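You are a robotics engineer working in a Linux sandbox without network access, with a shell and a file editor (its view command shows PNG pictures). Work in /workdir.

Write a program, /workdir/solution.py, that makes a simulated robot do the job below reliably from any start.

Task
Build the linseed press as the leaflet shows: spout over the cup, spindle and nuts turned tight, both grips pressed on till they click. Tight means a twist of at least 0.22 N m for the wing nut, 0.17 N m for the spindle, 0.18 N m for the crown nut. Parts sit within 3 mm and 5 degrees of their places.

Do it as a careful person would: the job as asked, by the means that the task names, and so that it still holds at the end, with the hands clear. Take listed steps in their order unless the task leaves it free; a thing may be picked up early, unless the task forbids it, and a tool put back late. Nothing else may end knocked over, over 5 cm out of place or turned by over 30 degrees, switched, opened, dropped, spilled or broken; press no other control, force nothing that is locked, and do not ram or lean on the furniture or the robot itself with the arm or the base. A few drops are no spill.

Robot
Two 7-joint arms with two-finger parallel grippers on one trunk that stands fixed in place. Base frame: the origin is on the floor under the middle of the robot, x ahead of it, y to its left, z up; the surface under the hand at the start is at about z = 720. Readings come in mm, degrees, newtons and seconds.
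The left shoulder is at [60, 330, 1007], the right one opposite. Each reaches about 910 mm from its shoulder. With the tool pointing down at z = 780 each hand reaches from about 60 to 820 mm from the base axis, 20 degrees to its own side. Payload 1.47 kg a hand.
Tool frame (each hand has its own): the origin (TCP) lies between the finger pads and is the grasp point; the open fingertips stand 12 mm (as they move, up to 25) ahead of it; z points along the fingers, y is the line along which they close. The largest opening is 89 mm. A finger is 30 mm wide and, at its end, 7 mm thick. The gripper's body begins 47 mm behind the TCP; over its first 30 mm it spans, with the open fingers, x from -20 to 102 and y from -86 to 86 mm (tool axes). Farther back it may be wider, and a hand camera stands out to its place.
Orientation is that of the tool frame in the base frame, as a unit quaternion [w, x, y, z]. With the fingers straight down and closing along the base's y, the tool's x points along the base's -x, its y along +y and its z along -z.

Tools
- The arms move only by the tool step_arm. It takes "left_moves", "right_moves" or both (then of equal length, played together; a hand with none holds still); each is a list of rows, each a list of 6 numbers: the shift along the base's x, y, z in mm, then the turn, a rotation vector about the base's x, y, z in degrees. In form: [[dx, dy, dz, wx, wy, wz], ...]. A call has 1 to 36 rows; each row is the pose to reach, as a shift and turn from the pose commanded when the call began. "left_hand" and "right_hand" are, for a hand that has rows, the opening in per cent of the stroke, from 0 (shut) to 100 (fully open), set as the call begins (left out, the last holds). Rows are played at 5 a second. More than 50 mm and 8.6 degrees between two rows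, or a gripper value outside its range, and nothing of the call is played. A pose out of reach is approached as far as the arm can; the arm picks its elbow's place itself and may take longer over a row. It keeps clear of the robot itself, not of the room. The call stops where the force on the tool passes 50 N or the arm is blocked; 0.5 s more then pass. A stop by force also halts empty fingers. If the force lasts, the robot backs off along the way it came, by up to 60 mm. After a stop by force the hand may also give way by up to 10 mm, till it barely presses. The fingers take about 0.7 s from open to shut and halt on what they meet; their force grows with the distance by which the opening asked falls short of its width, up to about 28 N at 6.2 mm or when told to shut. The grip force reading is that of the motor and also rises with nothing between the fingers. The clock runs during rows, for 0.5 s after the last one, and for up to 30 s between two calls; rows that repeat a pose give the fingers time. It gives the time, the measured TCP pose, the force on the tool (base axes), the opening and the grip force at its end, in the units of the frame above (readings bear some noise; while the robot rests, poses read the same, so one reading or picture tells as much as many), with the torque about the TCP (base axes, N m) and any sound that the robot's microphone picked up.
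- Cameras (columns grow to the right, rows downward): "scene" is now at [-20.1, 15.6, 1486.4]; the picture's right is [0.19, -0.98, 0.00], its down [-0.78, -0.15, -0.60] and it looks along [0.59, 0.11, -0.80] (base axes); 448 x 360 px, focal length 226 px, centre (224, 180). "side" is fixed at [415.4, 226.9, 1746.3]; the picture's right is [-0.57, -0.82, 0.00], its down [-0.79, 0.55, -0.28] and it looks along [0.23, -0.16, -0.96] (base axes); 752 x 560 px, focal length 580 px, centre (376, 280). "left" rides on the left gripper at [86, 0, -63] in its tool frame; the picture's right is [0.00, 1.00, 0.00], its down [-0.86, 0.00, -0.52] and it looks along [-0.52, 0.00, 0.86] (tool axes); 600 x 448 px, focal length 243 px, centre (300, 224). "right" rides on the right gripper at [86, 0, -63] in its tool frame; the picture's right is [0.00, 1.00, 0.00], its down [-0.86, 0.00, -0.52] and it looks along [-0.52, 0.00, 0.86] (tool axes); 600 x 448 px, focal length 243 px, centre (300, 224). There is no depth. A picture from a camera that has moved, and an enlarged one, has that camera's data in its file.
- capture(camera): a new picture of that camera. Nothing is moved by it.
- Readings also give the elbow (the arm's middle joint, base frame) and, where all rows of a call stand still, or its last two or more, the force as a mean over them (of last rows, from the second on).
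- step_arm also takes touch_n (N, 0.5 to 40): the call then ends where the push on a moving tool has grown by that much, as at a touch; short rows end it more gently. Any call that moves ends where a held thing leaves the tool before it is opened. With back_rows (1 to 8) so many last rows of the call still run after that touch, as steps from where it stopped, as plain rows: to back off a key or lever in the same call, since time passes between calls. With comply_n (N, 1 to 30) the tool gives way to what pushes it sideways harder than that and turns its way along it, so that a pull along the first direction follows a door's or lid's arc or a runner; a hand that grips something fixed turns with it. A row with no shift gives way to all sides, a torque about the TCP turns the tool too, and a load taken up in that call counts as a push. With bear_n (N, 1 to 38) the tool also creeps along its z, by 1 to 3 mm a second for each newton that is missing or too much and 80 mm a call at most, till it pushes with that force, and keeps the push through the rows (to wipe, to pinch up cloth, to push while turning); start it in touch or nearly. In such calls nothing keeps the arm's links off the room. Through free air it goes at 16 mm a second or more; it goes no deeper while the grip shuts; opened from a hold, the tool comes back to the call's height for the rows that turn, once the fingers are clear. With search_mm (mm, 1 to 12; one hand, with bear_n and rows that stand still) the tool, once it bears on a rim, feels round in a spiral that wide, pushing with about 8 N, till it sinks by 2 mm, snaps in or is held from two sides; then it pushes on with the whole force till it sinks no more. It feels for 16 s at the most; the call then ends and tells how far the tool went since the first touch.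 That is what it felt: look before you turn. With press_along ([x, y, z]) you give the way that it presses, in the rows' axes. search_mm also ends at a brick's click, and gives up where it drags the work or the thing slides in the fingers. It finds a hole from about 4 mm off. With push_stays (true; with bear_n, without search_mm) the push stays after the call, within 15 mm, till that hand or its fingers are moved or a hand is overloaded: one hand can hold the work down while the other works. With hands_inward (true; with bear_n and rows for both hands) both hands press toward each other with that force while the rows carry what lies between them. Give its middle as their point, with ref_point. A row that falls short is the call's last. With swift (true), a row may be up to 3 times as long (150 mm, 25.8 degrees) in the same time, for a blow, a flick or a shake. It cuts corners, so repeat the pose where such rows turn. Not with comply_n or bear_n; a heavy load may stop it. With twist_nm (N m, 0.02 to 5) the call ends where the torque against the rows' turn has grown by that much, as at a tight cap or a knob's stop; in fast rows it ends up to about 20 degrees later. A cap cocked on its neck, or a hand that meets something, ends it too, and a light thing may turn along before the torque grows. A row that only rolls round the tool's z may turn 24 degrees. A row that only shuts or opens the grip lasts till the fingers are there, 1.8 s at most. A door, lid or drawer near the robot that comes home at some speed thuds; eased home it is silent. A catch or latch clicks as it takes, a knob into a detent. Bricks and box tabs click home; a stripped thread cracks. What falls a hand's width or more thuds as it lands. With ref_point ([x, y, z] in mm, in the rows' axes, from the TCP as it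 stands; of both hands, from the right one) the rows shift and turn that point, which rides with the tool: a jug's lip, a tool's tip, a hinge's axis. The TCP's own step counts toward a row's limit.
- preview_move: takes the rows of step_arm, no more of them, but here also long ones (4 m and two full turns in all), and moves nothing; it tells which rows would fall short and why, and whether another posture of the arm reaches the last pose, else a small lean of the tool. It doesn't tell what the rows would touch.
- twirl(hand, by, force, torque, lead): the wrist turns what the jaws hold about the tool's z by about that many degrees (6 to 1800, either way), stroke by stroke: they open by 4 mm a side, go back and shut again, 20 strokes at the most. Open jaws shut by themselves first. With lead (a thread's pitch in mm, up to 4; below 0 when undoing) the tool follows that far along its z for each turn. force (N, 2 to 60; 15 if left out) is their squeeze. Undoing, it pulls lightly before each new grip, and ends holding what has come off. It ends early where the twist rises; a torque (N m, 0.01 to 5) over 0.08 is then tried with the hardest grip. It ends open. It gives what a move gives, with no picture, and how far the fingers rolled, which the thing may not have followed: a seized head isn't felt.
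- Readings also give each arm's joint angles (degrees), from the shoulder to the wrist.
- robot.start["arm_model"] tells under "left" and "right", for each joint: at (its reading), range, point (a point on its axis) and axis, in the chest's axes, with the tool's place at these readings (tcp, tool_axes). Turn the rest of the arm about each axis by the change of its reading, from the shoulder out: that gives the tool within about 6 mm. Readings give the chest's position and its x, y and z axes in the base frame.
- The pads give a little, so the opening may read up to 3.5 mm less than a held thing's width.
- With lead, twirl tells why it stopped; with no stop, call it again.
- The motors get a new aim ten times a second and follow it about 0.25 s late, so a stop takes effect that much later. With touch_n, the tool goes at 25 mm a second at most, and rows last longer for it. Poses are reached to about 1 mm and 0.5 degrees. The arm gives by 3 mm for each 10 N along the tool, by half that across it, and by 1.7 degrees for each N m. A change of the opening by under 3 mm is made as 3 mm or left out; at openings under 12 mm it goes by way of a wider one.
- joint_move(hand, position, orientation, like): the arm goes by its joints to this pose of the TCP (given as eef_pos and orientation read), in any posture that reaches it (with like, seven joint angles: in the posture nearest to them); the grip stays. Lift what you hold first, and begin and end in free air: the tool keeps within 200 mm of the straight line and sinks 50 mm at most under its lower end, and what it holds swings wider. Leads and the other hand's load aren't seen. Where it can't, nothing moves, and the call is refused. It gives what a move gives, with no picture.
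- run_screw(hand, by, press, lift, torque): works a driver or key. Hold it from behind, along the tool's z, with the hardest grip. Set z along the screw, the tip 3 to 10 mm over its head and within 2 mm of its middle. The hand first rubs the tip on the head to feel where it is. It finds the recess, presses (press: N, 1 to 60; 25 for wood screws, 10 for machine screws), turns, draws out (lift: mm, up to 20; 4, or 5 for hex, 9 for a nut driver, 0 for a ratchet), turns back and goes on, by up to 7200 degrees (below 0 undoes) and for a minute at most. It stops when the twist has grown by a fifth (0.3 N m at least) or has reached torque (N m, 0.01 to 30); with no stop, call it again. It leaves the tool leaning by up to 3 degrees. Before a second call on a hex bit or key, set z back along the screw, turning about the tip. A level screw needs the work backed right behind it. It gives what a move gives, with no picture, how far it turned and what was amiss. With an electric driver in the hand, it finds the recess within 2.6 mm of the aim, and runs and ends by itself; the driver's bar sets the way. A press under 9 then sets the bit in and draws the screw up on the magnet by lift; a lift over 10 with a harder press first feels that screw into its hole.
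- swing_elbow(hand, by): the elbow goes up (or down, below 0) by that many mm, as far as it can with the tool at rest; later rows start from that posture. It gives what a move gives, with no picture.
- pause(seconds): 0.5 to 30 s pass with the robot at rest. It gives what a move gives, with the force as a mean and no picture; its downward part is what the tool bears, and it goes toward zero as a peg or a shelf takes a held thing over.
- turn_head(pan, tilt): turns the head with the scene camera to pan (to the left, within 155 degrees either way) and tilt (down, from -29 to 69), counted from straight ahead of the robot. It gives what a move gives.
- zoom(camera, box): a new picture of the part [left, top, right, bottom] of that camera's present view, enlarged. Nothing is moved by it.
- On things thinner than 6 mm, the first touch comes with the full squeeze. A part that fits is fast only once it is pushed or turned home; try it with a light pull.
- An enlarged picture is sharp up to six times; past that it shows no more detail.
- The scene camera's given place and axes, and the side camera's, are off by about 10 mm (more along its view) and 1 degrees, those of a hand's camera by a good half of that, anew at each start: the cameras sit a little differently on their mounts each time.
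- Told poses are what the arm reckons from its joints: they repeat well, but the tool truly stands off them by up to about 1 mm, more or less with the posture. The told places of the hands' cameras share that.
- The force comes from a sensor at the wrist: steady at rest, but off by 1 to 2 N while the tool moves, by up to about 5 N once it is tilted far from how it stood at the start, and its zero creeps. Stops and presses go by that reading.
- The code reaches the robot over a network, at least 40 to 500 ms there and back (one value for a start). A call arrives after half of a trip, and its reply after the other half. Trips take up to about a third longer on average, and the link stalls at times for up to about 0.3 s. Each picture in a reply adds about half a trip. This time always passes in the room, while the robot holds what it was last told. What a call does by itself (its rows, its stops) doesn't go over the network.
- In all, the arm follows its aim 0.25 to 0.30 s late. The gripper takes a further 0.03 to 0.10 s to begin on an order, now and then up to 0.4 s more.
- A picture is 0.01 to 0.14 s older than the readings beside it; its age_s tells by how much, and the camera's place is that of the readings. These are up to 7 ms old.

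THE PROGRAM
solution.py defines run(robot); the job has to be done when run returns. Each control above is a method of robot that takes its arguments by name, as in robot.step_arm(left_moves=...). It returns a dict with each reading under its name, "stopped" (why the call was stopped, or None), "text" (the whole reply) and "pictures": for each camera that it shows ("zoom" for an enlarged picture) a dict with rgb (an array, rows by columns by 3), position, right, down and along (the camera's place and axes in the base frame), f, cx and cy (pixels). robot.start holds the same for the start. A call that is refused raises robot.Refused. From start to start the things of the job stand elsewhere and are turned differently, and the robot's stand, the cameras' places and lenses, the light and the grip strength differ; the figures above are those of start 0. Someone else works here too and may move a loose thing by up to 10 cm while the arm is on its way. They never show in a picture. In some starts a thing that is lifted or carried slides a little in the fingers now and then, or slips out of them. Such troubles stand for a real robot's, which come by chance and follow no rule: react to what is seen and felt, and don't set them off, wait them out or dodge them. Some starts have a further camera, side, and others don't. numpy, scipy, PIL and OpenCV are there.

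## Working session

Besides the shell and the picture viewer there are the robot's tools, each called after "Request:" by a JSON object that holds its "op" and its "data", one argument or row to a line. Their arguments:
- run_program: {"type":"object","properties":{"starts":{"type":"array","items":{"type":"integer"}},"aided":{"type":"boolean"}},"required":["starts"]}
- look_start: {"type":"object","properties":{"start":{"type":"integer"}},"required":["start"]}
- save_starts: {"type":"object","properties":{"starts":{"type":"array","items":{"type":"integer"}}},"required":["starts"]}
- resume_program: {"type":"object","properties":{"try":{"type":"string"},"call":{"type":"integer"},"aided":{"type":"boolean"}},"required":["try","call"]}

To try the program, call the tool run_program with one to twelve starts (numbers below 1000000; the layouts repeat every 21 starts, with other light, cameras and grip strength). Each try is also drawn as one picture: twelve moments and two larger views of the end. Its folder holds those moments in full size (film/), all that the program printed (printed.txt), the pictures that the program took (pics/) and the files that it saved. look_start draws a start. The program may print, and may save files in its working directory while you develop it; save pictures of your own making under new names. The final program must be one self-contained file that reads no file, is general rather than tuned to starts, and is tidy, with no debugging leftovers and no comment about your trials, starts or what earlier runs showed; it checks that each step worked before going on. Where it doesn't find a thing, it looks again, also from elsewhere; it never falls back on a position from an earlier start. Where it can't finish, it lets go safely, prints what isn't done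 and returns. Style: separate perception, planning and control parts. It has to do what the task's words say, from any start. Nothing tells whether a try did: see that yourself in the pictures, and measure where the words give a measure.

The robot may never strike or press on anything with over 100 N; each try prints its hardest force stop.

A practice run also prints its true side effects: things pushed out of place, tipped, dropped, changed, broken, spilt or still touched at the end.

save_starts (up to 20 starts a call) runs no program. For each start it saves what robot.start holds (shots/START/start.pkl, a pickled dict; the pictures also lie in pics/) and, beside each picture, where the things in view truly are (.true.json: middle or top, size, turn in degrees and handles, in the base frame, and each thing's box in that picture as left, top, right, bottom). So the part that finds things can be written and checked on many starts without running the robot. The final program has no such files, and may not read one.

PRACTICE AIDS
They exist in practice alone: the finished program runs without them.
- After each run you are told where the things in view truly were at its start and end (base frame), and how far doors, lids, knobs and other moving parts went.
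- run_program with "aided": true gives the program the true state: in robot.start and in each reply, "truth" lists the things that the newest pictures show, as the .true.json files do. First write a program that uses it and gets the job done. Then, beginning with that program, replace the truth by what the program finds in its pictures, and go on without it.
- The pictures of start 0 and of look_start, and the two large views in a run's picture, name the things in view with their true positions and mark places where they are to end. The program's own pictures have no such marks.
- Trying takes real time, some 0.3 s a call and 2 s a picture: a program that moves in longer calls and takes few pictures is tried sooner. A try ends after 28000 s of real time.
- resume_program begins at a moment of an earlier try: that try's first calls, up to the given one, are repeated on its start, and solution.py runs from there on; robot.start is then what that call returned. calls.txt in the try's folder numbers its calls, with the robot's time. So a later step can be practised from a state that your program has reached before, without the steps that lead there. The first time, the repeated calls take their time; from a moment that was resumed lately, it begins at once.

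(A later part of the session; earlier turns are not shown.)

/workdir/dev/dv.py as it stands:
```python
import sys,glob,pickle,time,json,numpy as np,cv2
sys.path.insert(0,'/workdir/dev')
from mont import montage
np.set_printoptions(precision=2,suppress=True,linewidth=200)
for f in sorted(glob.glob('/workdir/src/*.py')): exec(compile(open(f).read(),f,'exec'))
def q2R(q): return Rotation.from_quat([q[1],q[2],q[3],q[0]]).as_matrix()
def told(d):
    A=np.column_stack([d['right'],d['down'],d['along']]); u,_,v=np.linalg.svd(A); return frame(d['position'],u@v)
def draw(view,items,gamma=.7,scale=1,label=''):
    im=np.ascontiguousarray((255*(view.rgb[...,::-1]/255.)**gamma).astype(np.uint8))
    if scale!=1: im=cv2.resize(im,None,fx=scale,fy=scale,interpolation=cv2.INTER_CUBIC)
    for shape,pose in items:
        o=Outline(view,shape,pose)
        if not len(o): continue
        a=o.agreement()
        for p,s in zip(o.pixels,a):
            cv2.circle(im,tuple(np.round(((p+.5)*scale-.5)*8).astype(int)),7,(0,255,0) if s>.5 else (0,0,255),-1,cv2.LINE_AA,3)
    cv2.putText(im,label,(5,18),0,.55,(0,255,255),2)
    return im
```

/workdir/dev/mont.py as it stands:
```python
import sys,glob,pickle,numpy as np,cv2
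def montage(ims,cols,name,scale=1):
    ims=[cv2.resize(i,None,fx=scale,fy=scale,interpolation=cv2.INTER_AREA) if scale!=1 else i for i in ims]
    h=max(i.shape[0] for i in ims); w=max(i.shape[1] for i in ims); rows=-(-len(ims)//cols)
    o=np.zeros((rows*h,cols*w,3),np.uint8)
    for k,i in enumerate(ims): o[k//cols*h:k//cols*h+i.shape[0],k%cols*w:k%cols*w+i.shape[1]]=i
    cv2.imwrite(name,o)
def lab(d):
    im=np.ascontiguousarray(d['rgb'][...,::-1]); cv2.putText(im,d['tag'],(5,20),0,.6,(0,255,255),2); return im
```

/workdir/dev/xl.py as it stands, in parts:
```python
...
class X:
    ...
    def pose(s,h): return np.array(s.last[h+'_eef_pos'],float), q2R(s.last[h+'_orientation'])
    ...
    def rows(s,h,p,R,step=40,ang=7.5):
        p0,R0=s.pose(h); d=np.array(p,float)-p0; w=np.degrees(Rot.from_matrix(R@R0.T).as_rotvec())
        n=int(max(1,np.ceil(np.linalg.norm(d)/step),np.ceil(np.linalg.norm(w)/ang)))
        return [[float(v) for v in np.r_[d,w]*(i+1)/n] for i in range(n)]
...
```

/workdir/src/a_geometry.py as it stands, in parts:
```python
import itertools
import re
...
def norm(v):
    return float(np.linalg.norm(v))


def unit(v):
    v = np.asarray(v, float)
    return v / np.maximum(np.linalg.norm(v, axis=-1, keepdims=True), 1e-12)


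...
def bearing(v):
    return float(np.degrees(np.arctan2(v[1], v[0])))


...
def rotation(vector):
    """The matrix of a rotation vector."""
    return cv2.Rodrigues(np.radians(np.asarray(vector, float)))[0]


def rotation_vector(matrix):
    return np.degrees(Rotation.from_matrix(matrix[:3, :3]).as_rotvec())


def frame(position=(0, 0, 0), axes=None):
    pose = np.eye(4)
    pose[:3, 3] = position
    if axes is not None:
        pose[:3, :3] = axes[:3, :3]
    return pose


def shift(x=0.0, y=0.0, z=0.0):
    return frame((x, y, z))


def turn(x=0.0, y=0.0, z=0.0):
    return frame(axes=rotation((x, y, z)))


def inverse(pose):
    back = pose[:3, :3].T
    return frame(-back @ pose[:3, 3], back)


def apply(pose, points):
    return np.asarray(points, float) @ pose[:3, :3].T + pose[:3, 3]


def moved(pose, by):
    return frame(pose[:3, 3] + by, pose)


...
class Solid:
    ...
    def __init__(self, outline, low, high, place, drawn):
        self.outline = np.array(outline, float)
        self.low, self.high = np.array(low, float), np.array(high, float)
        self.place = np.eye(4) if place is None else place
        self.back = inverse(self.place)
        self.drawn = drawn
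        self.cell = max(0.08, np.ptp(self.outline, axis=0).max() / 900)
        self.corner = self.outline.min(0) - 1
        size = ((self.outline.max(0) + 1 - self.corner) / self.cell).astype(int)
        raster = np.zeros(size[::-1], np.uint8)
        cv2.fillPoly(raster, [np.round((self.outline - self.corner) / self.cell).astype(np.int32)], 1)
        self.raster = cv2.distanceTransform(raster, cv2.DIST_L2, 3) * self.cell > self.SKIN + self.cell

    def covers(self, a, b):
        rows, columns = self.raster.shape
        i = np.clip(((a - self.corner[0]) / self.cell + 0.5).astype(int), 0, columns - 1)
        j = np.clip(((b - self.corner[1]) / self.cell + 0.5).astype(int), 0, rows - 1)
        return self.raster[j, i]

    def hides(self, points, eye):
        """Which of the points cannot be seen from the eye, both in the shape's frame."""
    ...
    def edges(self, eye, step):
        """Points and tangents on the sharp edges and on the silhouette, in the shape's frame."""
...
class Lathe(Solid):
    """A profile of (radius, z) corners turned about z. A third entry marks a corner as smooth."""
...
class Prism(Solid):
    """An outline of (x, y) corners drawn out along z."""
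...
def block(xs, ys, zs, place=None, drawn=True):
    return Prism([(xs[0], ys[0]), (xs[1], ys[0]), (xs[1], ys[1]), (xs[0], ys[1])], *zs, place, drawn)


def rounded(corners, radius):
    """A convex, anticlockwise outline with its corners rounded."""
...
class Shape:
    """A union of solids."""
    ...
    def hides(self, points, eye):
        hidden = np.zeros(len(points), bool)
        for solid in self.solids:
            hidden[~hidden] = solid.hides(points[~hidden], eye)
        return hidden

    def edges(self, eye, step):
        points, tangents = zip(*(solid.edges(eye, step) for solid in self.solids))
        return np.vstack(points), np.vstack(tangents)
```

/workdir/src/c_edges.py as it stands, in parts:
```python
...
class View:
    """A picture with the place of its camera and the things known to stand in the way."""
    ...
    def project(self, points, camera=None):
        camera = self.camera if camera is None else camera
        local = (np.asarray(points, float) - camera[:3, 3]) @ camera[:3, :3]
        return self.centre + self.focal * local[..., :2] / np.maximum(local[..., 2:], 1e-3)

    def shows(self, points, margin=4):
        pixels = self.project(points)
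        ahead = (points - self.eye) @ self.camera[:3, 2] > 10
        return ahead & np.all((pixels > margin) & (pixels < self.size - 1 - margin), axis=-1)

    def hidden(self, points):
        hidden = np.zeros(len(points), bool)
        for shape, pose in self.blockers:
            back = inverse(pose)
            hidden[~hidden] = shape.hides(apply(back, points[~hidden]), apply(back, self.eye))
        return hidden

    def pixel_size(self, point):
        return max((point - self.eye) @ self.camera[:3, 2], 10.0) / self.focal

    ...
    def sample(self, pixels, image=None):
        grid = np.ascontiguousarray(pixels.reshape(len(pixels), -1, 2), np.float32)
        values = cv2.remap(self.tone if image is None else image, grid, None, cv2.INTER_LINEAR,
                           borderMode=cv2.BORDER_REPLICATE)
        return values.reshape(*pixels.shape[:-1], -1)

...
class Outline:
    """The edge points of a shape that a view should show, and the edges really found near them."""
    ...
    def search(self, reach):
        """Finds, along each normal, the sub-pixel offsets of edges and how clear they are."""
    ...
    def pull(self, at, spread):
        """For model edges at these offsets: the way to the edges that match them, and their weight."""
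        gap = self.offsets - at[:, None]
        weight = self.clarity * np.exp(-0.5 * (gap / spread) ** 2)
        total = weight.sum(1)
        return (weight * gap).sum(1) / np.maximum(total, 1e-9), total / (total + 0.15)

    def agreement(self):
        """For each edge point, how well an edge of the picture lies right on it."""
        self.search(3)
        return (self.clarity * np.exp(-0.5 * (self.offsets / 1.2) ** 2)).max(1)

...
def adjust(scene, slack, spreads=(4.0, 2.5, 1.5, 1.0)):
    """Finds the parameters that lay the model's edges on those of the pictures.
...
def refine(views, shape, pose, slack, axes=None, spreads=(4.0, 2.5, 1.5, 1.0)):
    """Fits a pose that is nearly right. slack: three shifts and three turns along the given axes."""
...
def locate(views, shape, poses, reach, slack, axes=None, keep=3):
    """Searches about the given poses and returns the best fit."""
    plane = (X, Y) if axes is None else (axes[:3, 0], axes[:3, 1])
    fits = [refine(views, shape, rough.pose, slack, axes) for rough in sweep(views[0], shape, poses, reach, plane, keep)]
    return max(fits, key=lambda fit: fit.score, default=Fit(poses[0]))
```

View /tmp/a.png

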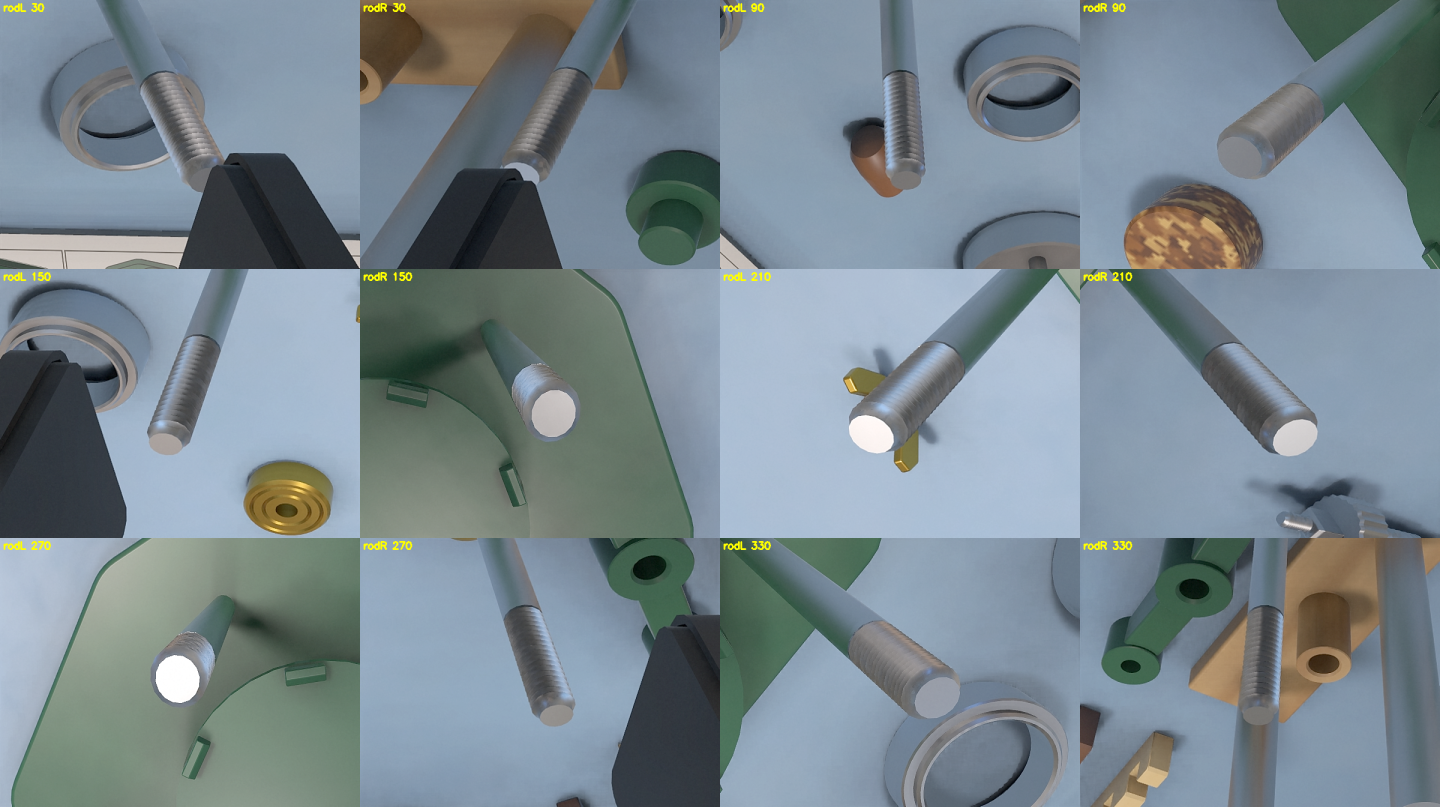

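```bash
cd /workdir; cat > /tmp/c2.py <<'EOF'
exec(open('/workdir/dev/dv.py').read())
from scipy.optimize import least_squares
L=pickle.load(open('/workdir/runs/009_start0/log.pkl','rb')); T={}
for d in L: T.setdefault(d['tag'],d)
MOUNT=frame((86,0,-63),np.array([[0,1,0],[-.8562,0,-.5166],[-.5166,0,.8562]]).T)
def tool(d): h=d['cam']; return frame(d['state'][h+'_eef_pos'],q2R(d['state'][h+'_orientation']))
pts={'rodL 90':(185,177),'rodR 90':(161,155),'rodL 150':(166,175),'rodR 150':(193,143),'rodL 210':(151,165),'rodR 210':(215,169),'rodL 270':(177,141),'rodR 270':(196,176),'rodL 330':(216,159),'rodR 330':(177,178)}
for mode in ('cam','tool'):
    V={t:View(T[t],told(T[t]) if mode=='cam' else tool(T[t])@MOUNT) for t in pts}
    def res(x):
        C=frame(x[:3],rotation(x[3:6])); r=[]
        for t,uv in pts.items():
            P=np.r_[x[6:8] if 'L' in t else x[8:10],902]
            r+=list((V[t].project(P,V[t].camera@C)-np.array(uv)/.6)*V[t].pixel_size(P))
        return np.r_[r,x[:3]/100,x[3:6]/10]
    s=least_squares(res,[0,0,0,0,0,0,628,104,628,-32]); print(mode,s.x,np.std(s.fun[:-6]),s.fun)
for t in ['base 30','base 90','base 150','base 210','base 270','base 330']:
    d=T[t]; print(t,told(d)[:3,3]-(tool(d)@MOUNT)[:3,3],tool(d)[:3,3],rotation_vector(told(d)@inverse(tool(d)@MOUNT)),d['state']['left_joint angles'])
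EOF
python3 /tmp/c2.py
```

```text
cam [ -0.07  -4.2  -17.52  -0.32  -0.16  -0.09 632.58 113.86 631.85 -42.37] 0.2543739876897147 [ 0.3   0.62 -0.42  0.06 -0.18 -0.08  0.32 -0.08  0.15 -0.01 -0.09 -0.08  0.12  0.06 -0.08  0.04 -0.25  0.06  0.14 -0.59 -0.   -0.04 -0.18 -0.03 -0.02 -0.01]
tool [ -1.49  -5.29 -25.08  -0.3    0.31  -0.32 632.63 118.16 633.23 -45.56] 0.19756518401646136 [ 0.05  0.23 -0.38 -0.07 -0.09 -0.17  0.28  0.24  0.01  0.07 -0.1  -0.1   0.19  0.04 -0.07  0.27 -0.19 -0.24  0.31 -0.27 -0.01 -0.05 -0.25 -0.03  0.03 -0.03]
base 30 [ 0.16 -0.09 -1.01] [603.2  36.  949.5] [-0.06 -0.06 -0.11] [28.0, 30.4, 0.6, 78.3, -0.2, 71.6, -149.5]
base 90 [ 0.38 -0.32 -0.01] [603.   35.8 950.3] [-0.07 -0.09 -0.06] [33.8, 30.4, -7.4, 78.5, 3.9, 71.4, -92.3]
base 150 [ 0.4  -0.15 -0.27] [603.6  35.1 950. ] [-0.11 -0.   -0.07] [41.8, 31.6, -18.5, 78.1, 10.0, 72.1, -35.8]
base 210 [ 0.96 -0.43  0.13] [602.6  37.  949.6] [-0.01 -0.02 -0.06] [47.7, 32.4, -26.9, 78.8, 14.6, 72.2, 21.5]
base 270 [ 0.66 -0.07  0.1 ] [603.   35.7 949.1] [-0.13 -0.07 -0.08] [54.7, 35.1, -37.4, 78.2, 21.4, 73.7, 77.9]
base 330 [ 0.43  0.33 -0.08] [602.4  34.8 950.1] [-0.13 -0.03  0.02] [61.5, 38.7, -48.4, 77.9, 28.8, 75.7, 134.2]
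```

```bash
cd /workdir; cat > dev/g0.py <<'EOF'
exec(open('/workdir/dev/dv.py').read())
from scipy.optimize import least_squares
L=pickle.load(open('/workdir/runs/009_start0/log.pkl','rb')); T={}
for d in L:
    if d['tag'].startswith('grip') and d['cam']=='right': d['tag']=d['tag'].replace('grip','gripR')
    T[d['tag']]=d
def tool(d): h=d['cam']; return frame(d['state'][h+'_eef_pos'],q2R(d['state'][h+'_orientation']))
def ortho(v,pose,w,h,s,gamma=.7,grid=10):
    # plane z=0 of pose, centred
    K=np.array([[v.focal,0,v.centre[0]],[0,v.focal,v.centre[1]],[0,0,1]])@v.camera[:3,:3].T
    O=apply(pose,[-w/2,h/2,0]); H=K@np.column_stack([pose[:3,0]/s,-pose[:3,1]/s,O-v.eye])
    im=cv2.warpPerspective(v.rgb[...,::-1],H,(int(w*s),int(h*s)),flags=cv2.WARP_INVERSE_MAP|cv2.INTER_CUBIC)
    im=np.ascontiguousarray((255*(im/255.)**gamma).astype(np.uint8))
    for a in range(-200,201,grid):
        cv2.putText(im,str(a),(int((a+w/2)*s)-8,10),0,.35,(0,255,255)); cv2.putText(im,str(a),(0,int((h/2-a)*s)+4),0,.35,(0,255,255))
        for b in range(-200,201,grid): cv2.circle(im,(int((a+w/2)*s),int((h/2-b)*s)),1,(0,0,255),-1)
    return im
EOF
cat > /tmp/c2.py <<'EOF'
exec(open('/workdir/dev/g0.py').read())
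pts={'rodL 90':(185,177),'rodR 90':(161,155),'rodL 150':(166,175),'rodR 150':(193,143),'rodL 210':(151,165),'rodR 210':(215,169),'rodL 270':(177,141),'rodR 270':(196,176),'rodL 330':(216,159),'rodR 330':(177,178)}
V={t:View(T[t],told(T[t])) for t in pts}
def res(x):
    C=frame(x[:3],rotation(x[3:6])); r=[]
    for t,uv in pts.items():
        P=np.r_[x[6:8] if 'L' in t else x[8:10],902]
        r+=list((V[t].project(P,V[t].camera@C)-np.array(uv)/.6)*V[t].pixel_size(P))
    return np.r_[r,x[:3]/100,x[3:6]/3,norm(x[6:8]-x[8:10])-136]
s=least_squares(res,[0,0,0,0,0,0,628,104,628,-32]); print(s.x,np.std(s.fun[:-6]),s.fun)
x=s.x; C=frame(x[:3],rotation(x[3:6])); c=(x[6:8]+x[8:10])/2; B=frame((*c,720),rotation((0,0,bearing(x[8:10]-x[6:8]))))
pickle.dump((C,B),open('/tmp/cb.pkl','wb'))
v=lambda t:View(T[t],told(T[t])@C)
montage([ortho(v('base 210'),B@shift(0,0,12),230,230,4),ortho(v('plat 210'),B@shift(0,0,50),115,115,8)],2,'/tmp/a.png')
EOF
python3 /tmp/c2.py
```

```text
[ -0.06  -1.42   2.73  -0.28  -0.15  -0.1  628.83 103.73 628.22 -32.27] 0.2606804160760497 [ 0.25  0.62 -0.45  0.08 -0.22  0.01  0.31 -0.02  0.26 -0.04 -0.03 -0.11  0.09  0.05 -0.13  0.08 -0.25 -0.01  0.17 -0.65 -0.   -0.01  0.03 -0.09 -0.05 -0.03  0.01]
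```

View /tmp/a.png

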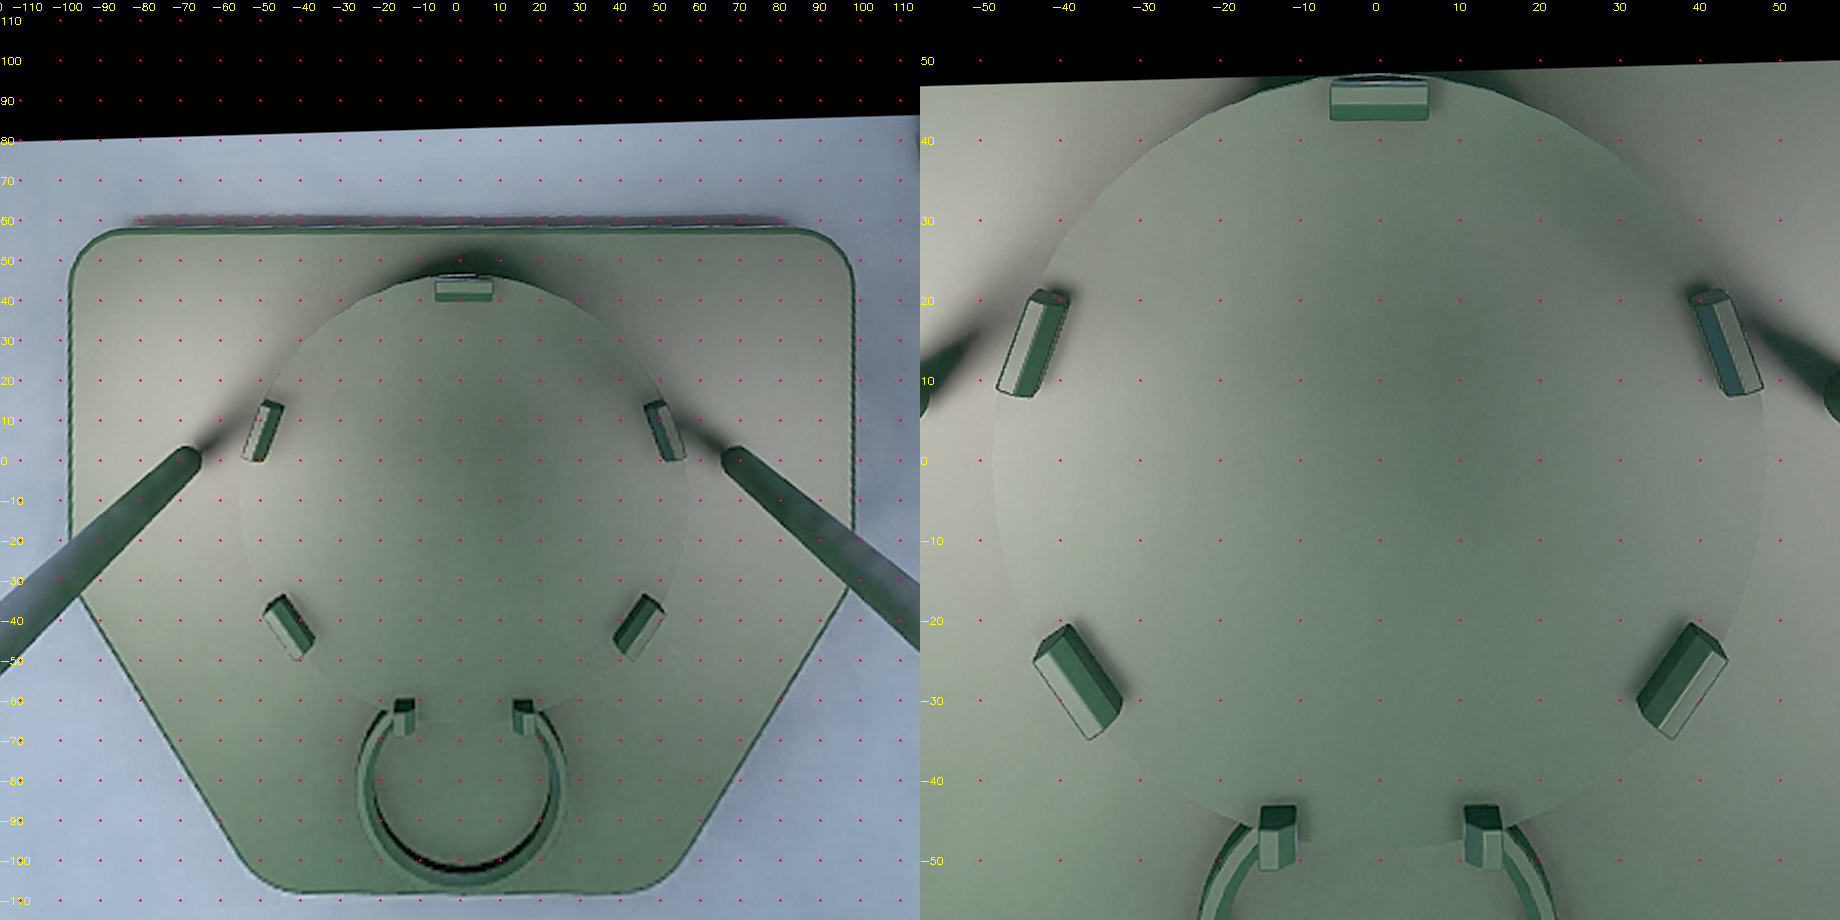

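```bash
cd /workdir; cat >> dev/g0.py <<'EOF'
def cyl(r,h,z0=0): return [(0,z0),(r,z0),(r,h),(0,h)]
def energy(v,pose,rs,zs):
    ang=np.linspace(0,2*np.pi,180,endpoint=False); c,s=np.cos(ang),np.sin(ang)
    gx=cv2.Sobel(v.tone,cv2.CV_32F,1,0)/8; gy=cv2.Sobel(v.tone,cv2.CV_32F,0,1)/8
    out=np.zeros((len(zs),len(rs)))
    for j,z in enumerate(zs):
        P=np.stack([rs[:,None]*c,rs[:,None]*s,0*rs[:,None]*c+z],-1); px=v.project(apply(pose,P))
        t=unit(np.roll(px,-1,1)-np.roll(px,1,1)); a=v.sample(px,gx); b=v.sample(px,gy)
        n=np.linalg.norm(a*t[...,1:]-b*t[...,:1],axis=-1); tt=np.linalg.norm(a*t[...,:1]+b*t[...,1:],axis=-1)
        out[j]=np.log1p(np.maximum(n-2*tt,0)/(3*v.noise)).mean(1)
    return out
def eplot(E,rs,zs,s,label):
    im=cv2.applyColorMap((255*E/E.max()).astype(np.uint8)[::-1],cv2.COLORMAP_INFERNO); k=s*(rs[1]-rs[0])
    im=cv2.resize(im,None,fx=k,fy=k,interpolation=cv2.INTER_CUBIC)
    for r in range(0,int(rs[-1])+1,2): cv2.putText(im,str(r),(int((r-rs[0])*s)-4,im.shape[0]-2),0,.3,(255,255,255))
    for z in range(int(zs[0])//2*2,int(zs[-1])+1,2): cv2.putText(im,str(z),(0,int((zs[-1]-z)*s)+4),0,.3,(255,255,255))
    cv2.putText(im,label,(30,14),0,.5,(0,255,255))
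    pk=(E>=cv2.dilate(E,np.ones((7,7))))&(E>.3*E.max()); j,i=np.nonzero(pk); o=np.argsort(-E[j,i])[:14]
    print(label,' '.join(f'({rs[i[k]]:.1f},{zs[j[k]]:.1f}|{E[j[k],i[k]]:.2f})' for k in o))
    return im
EOF
cat > /tmp/c3.py <<'EOF'
exec(open('/workdir/dev/g0.py').read())
C,B=pickle.load(open('/tmp/cb.pkl','rb'))
rod=lambda x:Lathe([(0,12),(4,12,0),(4,160),(4,179.5,0),(3,182),(0,182)],shift(x))
base=Shape(Prism(rounded([(-98,58),(-98,-30),(-50,-108),(50,-108),(98,-30),(98,58)],14),0,11.5),rod(68),rod(-68),Lathe(cyl(48,50,46)),Lathe([(21.5,12),(25,12),(25,17),(21.5,17)],shift(0,-80)))
tags=[t for t in T if t.split()[0] in('base','rodL','rodR','seat','plat')]
V=[View(T[t],told(T[t])@C) for t in tags]
def scene(x):
    c=frame(x[:3],rotation(x[3:6])); b=B@frame((x[6],x[7],0),rotation((0,0,x[8])))
    return [(v,v.camera@c,base,b) for v in V]
t=time.time(); x,s,n=adjust(scene,[5,5,5,1,1,1,5,5,3],(6,4,2.5,1.5)); print(x,s,n,time.time()-t)
C=C@frame(x[:3],rotation(x[3:6])); B=B@frame((x[6],x[7],0),rotation((0,0,x[8]))); print(C,B)
pickle.dump((C,B),open('/tmp/cb2.pkl','wb'))
v=lambda t:View(T[t],told(T[t])@C)
ims=[]
for name,P,shape,R,H in [('cup',(485,421),Shape(Lathe([(0,0),(21,0),(21,31.4),(18,32),(18,3),(0,3)])),23,34),('plate',(526,345),Shape(Lathe([(5,0),(21,0),(21,11),(20,12),(5,12)])),23,14),
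   ('ring',(651,297),Shape(Lathe([(22.5,0),(28.5,0),(28.5,17.5),(25,18,0),(24.5,22),(22.5,21.5)])),30,24),('pan',(717,446),Shape(Lathe([(0,0),(42,0),(42,17.5),(39,18),(39,3),(0,3)])),44,20),('nut',(543,201),Shape(Lathe([(4,0),(9,0),(9,10),(4,10)])),11,14)]:
    vs=[v(t) for t in T if t.split()[0]==name]; rs=np.arange(0,R,.1); zs=np.arange(-2,H,.1); E=0
    for w in vs:
        f=locate([w],shape,[shift(*P,720)],10,[3,3,0,0,0,0]); print(name,f.pose[:3,3],f.score)
        E=E+energy(w,f.pose,rs,zs)
    ims.append(eplot(E,rs,zs,14,name))
rs=np.arange(18,29,.1); zs=np.arange(9,22,.1); ims.append(eplot(sum(energy(v(t),refine([v(t)],base,B,[1,1,0,0,0,0]).pose@shift(0,-80),rs,zs) for t in T if 'seat' in t),rs,zs,20,'seat'))
rs=np.arange(40,52,.1); zs=np.arange(42,58,.1); ims.append(eplot(sum(energy(v(t),refine([v(t)],base,B,[1,1,0,0,0,0]).pose,rs,zs) for t in T if t.startswith('plat ')),rs,zs,20,'plat'))
rs=np.arange(0,6,.1); zs=np.arange(155,185,.1); ims.append(eplot(sum(energy(v(t),refine([v(t)],base,B,[1,1,0,0,0,0]).pose@shift(-68 if 'L' in t else 68),rs,zs) for t in T if t.startswith('rod')),rs,zs,16,'rod'))
montage(ims,3,'/tmp/a.png',.8)
EOF
python3 /tmp/c3.py
```

```text
[11.28  0.25  1.    0.17 -3.92  6.36  3.15  0.14 -7.43] 0.585275120039287 19817 0.8991329669952393
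[[ 0.99 -0.11 -0.07 11.22]
 [ 0.11  0.99 -0.   -1.19]
 [ 0.07 -0.01  1.    3.76]
 [ 0.    0.    0.    1.  ]] [[ -0.13   0.99   0.   628.65]
 [ -0.99  -0.13   0.    32.58]
 [  0.     0.     1.   720.  ]
 [  0.     0.     0.     1.  ]]
cup [484.6  419.85 720.  ] 0.5489073703013421
cup [486.14 420.35 720.  ] 0.6115829089103968
cup [485.96 420.52 720.  ] 0.6816251689671422
cup (17.9,31.4|8.23) (20.9,31.4|7.46) (19.0,33.4|4.99) (19.4,32.4|4.91) (21.0,1.6|4.21) (19.7,29.3|3.81) (21.0,28.0|2.61)
plate [525.42 343.28 720.  ] 0.47799287786871614
plate [527.82 344.11 720.  ] 0.4646811463764524
plate [525.97 345.4  720.  ] 0.40524522664198054
plate (5.5,12.1|9.19) (21.5,10.5|7.59) (20.1,12.0|7.07) (16.3,12.0|6.02) (10.4,12.1|5.95) (12.3,12.1|5.76) (18.3,12.0|5.76) (11.3,11.1|5.41) (17.3,11.0|5.39) (18.8,13.4|4.55) (20.9,9.3|4.01) (11.2,13.4|3.94) (17.1,13.4|3.72) (19.4,10.8|3.62)
ring [650.02 296.4  720.  ] 0.4911589738601835
ring [652.23 297.42 720.  ] 0.44239553569062695
ring [651.33 298.95 720.  ] 0.47041159771579427
ring (28.6,17.7|5.54) (22.2,20.6|5.45) (24.3,21.8|5.24) (25.3,20.7|4.90) (29.1,16.7|4.57) (23.2,21.6|3.88) (23.6,22.8|3.83) (24.3,18.5|3.79) (22.7,4.5|3.75) (23.1,19.6|3.70) (25.2,17.7|3.65) (22.8,23.3|3.59) (22.4,22.4|3.53) (22.1,5.6|3.46)
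pan [714.7  449.06 720.  ] 0.2658810461806202
pan [705.75 445.19 720.  ] 0.5184432486020114
pan [709.86 449.34 720.  ] 0.30761630015035435
pan (41.8,17.0|2.75) (38.8,17.0|2.72) (3.4,11.0|2.02) (34.9,4.8|1.95) (35.8,3.2|1.94) (39.4,-1.8|1.86) (39.2,-1.3|1.86) (39.5,19.0|1.83) (37.7,0.6|1.78) (37.5,1.1|1.78) (36.7,2.2|1.72) (40.5,18.3|1.65) (41.0,14.9|1.61) (41.5,14.5|1.61)
nut [539.17 199.94 720.  ] 0.45144478538893096
nut [540.01 200.51 720.  ] 0.48249637582685084
nut [539.64 200.84 720.  ] 0.49029767201409896
nut (4.4,9.9|7.61) (9.1,10.0|7.17) (9.5,9.4|6.97) (7.3,6.2|2.87) (6.6,12.9|2.76) (9.4,-1.3|2.76) (6.9,6.7|2.72) (3.2,1.5|2.43) (3.6,0.9|2.35)
seat (22.5,11.9|9.82) (25.5,13.0|9.70) (21.9,9.3|9.57) (21.2,14.4|9.38) (20.9,11.1|9.30) (25.7,20.0|9.18) (25.1,13.9|9.16) (25.2,15.8|8.80) (26.5,16.8|8.45) (23.5,19.6|8.19) (26.8,10.6|8.01) (24.0,19.6|7.90) (24.2,9.2|7.83) (23.2,16.6|7.69)
plat (48.0,50.3|10.16) (48.3,47.3|5.11) (46.7,53.0|4.61) (48.1,45.3|4.56) (44.9,56.7|4.55) (47.6,42.6|4.19) (48.5,55.1|3.71)
rod (3.0,182.0|24.27) (4.0,158.2|16.02) (4.0,179.9|13.12) (4.0,176.2|8.78) (4.0,173.7|8.77) (4.0,178.7|8.63) (3.9,177.3|8.63) (4.0,160.0|8.16) (4.0,172.4|8.02) (4.0,174.9|7.93) (4.0,168.7|7.80) (4.0,161.3|7.80) (4.0,170.0|7.78) (4.0,165.0|7.58)
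```

View /tmp/a.png

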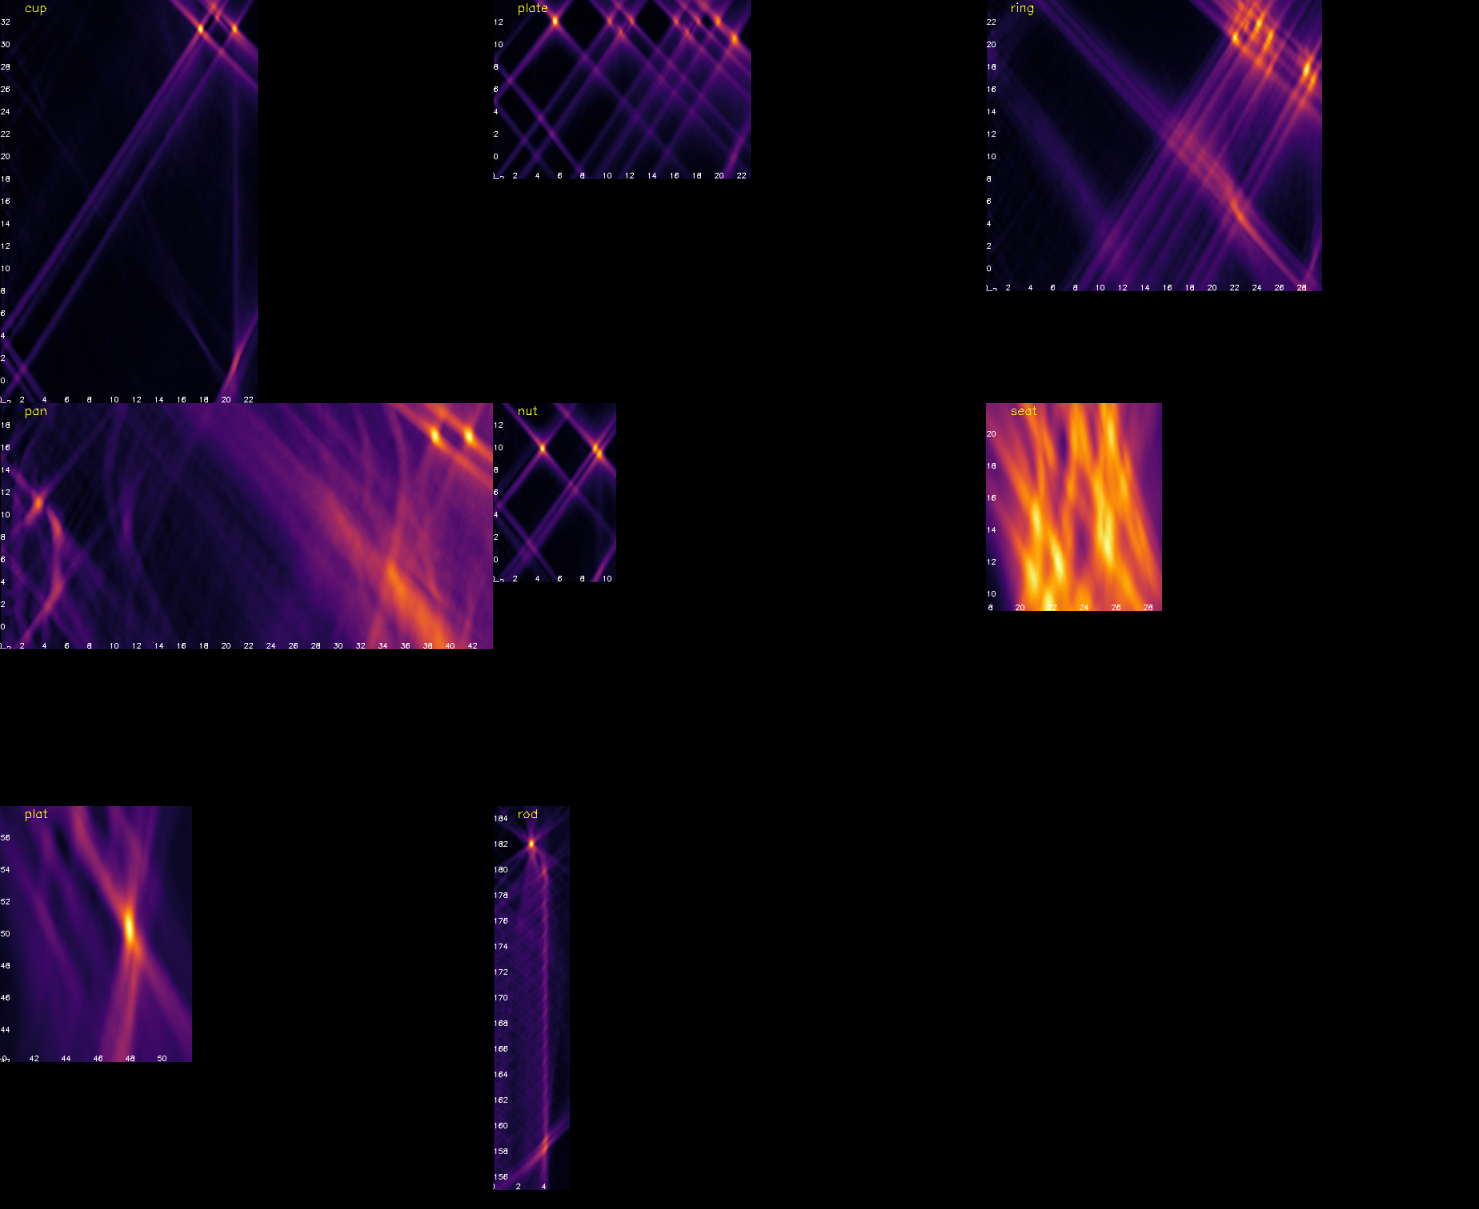

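```bash
cd /workdir; python3 - <<'EOF'
s=open('src/a_geometry.py').read()
old=s[s.index("        self.cell = max(0.08"):s.index("    def covers(self")]
new='''        self.cell = max(0.08, np.ptp(self.outline, axis=0).max() / 900)
        self.corner = self.outline.min(0) - 1

    @functools.cached_property
    def raster(self):
        size = ((self.outline.max(0) + 1 - self.corner) / self.cell).astype(int)
        raster = np.zeros(size[::-1], np.uint8)
        cv2.fillPoly(raster, [np.round((self.outline - self.corner) / self.cell).astype(np.int32)], 1)
        return cv2.distanceTransform(raster, cv2.DIST_L2, 3) * self.cell > self.SKIN + self.cell

'''
s=s.replace(old,new).replace("import itertools","import functools\nimport itertools")
open('src/a_geometry.py','w').write(s)
EOF
cat >> dev/g0.py <<'EOF'
def fitgeo(build,par,views,poses,slack=(2,2,2,0,0,0),spreads=(5,4,3,2,1.5,1.2,1,1),gs=1.,shared=True):
    """build(**par)->Shape; every view has its own small shift; turns shared"""
    names=list(par); g=np.array([par[n] for n in names],float); g0=g.copy(); poses=list(poses); sl=np.array(slack,float); nv=len(views)
    for sp in spreads:
        shape=build(**dict(zip(names,g))); rows=[]; outs=[]
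        nud=[build(**dict(zip(names,g+e*1e-5))) for e in np.eye(len(g))]
        for k,(v,P) in enumerate(zip(views,poses)):
            eye=apply(inverse(P),v.eye); step=max(5*v.pixel_size(apply(P,shape.middle)),.4)*1.00137
            pts,tg=shape.edges(eye,step); keep=v.shows(apply(P,pts)); keep[keep]=~shape.hides(pts[keep],eye); keep[keep]=~v.hidden(apply(P,pts[keep]))
            o=Outline(v,shape,P); o.points,o.tangents=pts[keep],tg[keep]; o.lay(P); o.search(int(2.5*sp)+2)
            J=np.zeros((len(o),len(g)+3*nv+3))
            d=lambda Q:((v.project(Q)-o.pixels)*o.normals).sum(1)
            for i,s2 in enumerate(nud):
                p2=s2.edges(eye,step)[0]
                if len(p2)==len(pts): J[:,i]=d(apply(P,p2[keep]))/1e-5
            W=apply(P,o.points)
            for i in range(3):
                J[:,len(g)+3*k+i]=d(W+np.eye(3)[i]*1e-3)/1e-3
                J[:,-3+i]=d(apply(P@turn(*np.eye(3)[i]*1e-3),o.points))/1e-3
            rows.append(J); outs.append(o)
        J=np.vstack(rows); pri=np.r_[np.full(len(g),gs),np.tile(sl[:3],nv),sl[3:]]+1e-6; ch=np.zeros(J.shape[1])
        for it in range(8):
            gap,w=map(np.concatenate,zip(*(o.pull(j@ch,sp) for o,j in zip(outs,rows)))); w=w/sp**2
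            ch+=np.linalg.solve(J.T@(w[:,None]*J)+np.diag(pri**-2*10),J.T@(w*gap)-10*(ch+np.r_[g-g0,np.zeros(3*nv+3)])/pri**2)
        g=g+ch[:len(g)]; poses=[moved(P,ch[len(g)+3*k:len(g)+3*k+3])@turn(*ch[-3:]) for k,P in enumerate(poses)]
    shape=build(**dict(zip(names,g)))
    print(' '.join(f'{n}={x:.2f}' for n,x in zip(names,g)),'| score',np.round([Outline(v,shape,P).agreement().mean() for v,P in zip(views,poses)],2),'z',np.round([P[2,3] for P in poses],1))
    return shape,poses
def S(*p): return Shape(Lathe(list(p)))
EOF
cat > /tmp/c4.py <<'EOF'
exec(open('/workdir/dev/g0.py').read())
C,B=pickle.load(open('/tmp/cb.pkl','rb'))
v=lambda t:View(T[t],told(T[t])@C)
ims=[]
def go(name,P,build,par,yaws=(0,),slack=(2,2,2,0,0,0),show=1,reach=10,**k):
    vs=[v(t) for t in T if t.split()[0]==name]; sh=build(**par)
    ps=[locate([w],sh,[shift(*P,720)@turn(z=a) for a in yaws],reach,[3,3,2,0,0,5 if len(yaws)>1 else 0]).pose for w in vs]
    if len(yaws)>1: ps=[frame(p[:3,3],ps[show]) for p in ps]
    sh,ps=fitgeo(build,par,vs,ps,slack,**k); ims.append(draw(vs[show],[(sh,ps[show])],label=name)); return sh,ps
go('cup',(485,421),lambda a,b,c,d,e:S((0,0),(21-e,0),(21,e),(21,a),(b,32),(c,d),(c,3,0),(0,3)),dict(a=31.2,b=19.5,c=18,d=31.2,e=1.2))
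go('plate',(526,345),lambda h,a,b,c,d,e,f,g,i,j:S((h,0),(21,0),(21,a),(b,12),(c,12),(d,j),(e,12),(f,12),(g,j),(i,12),(h,12)),dict(h=5.4,a=10.6,b=19.6,c=18,d=17,e=16,f=12,g=11,i=10,j=11))
go('ring',(651,297),lambda a,b,c,d,e,f,g,h,i,j:S((h,j),(25.4,j,0),(25.4,0,0),(28.5,0),(28.5,a),(b,c),(d,c),(d,e),(f,22),(g,22),(h,i)),dict(a=17.2,b=28,c=18,d=24.8,e=21,f=23.8,g=22.8,h=21.9,i=21,j=4.5))
go('pan',(705,444),lambda a,b,c,d,e,f,w,wi,l,h:Shape(Lathe([(0,0),(42,0),(42,h),(a,h),(a,b),(c,b),(c,d),(e,f),(0,f)]),block((-w,-wi),(-l,-41),(0,h)),block((wi,w),(-l,-41),(0,h)),block((-w,w),(-l,-41),(0,b))),dict(a=39,b=3,c=5,d=9.5,e=3.4,f=12,w=10,wi=8,l=66,h=17.99),yaws=range(90,110,2))
def nut(h,r,a,b,t,x1,z1,x2,z2,x3,z3,z0):
    wing=lambda s:Prism([(r-1,z0),(r+.5,z0),(20,z1),(x2,z2),(x3,z3),(r-2,b)],-t,t,turn(z=s)@turn(x=90))
    return Shape(Lathe([(h,0),(r,0),(r,a),(r-(b-a),b),(h,b)]),wing(0),wing(180))
go('nut',(540,200),nut,dict(h=4.2,r=9,a=9.4,b=10,t=2,x1=0,z1=13,x2=19.5,z2=19,x3=15,z3=20,z0=1),yaws=range(0,180,4))
def bar(r,h,x,pr,pz,tr,w1,w2,ah,mx,my,mh,hx,hy):
    ends=[Lathe([(0,0),(r,0),(r,h),(pr,h),(pr,pz),(tr,28),(0,28)],shift(s*x)) for s in(1,-1)]
    arms=[Prism([(s*mx,-w1),(s*(x-8),-w2),(s*(x-8),w2),(s*mx,w1)],0,ah) for s in (1,-1)]
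    return Shape(*ends,*arms,block((hx,mx),(-my,my),(0,mh)),block((-mx,-hx),(-my,my),(0,mh)),block((-hx,hx),(hy,my),(0,mh)),block((-hx,hx),(-my,-hy),(0,mh)))
go('bar',(377,82),bar,dict(r=12,h=10,x=52,pr=4,pz=26,tr=3,w1=9.5,w2=7,ah=10,mx=13,my=11,mh=10,hx=6.5,hy=4.5),yaws=range(33,46,2),show=2,slack=(2,2,2,0,0,2))
montage(ims,3,'/tmp/a.png')
EOF
python3 /tmp/c4.py
```

```text
a=30.82 b=19.50 c=17.96 d=30.83 e=0.26 | score [0.9  0.9  0.86] z [720.6 720.9 721.2]
h=5.36 a=10.44 b=19.60 c=17.83 d=16.88 e=15.94 f=12.03 g=11.09 i=10.16 j=10.97 | score [0.9  0.9  0.92] z [722.8 723.4 723.7]
a=17.38 b=27.91 c=18.12 d=24.68 e=20.96 f=23.67 g=22.66 h=21.70 i=20.97 j=6.01 | score [0.86 0.84 0.86] z [722.4 723.6 723.8]
a=38.97 b=3.04 c=4.96 d=8.80 e=3.48 f=11.18 w=9.00 wi=6.99 l=66.07 h=17.09 | score [0.77 0.79 0.82] z [719.7 720.5 720.5]
h=4.30 r=9.37 a=10.52 b=10.90 t=1.26 x1=0.00 z1=12.42 x2=19.07 z2=18.76 x3=14.27 z3=19.99 z0=0.13 | score [0.75 0.8  0.76] z [720.8 721.3 721.1]
r=11.96 h=10.84 x=52.12 pr=3.96 pz=26.25 tr=2.97 w1=8.45 w2=6.32 ah=11.88 mx=13.31 my=11.38 mh=11.75 hx=6.46 hy=4.55 | score [0.79 0.79 0.84 0.8  0.8 ] z [718.8 719.8 719.8 720.1 720. ]
```

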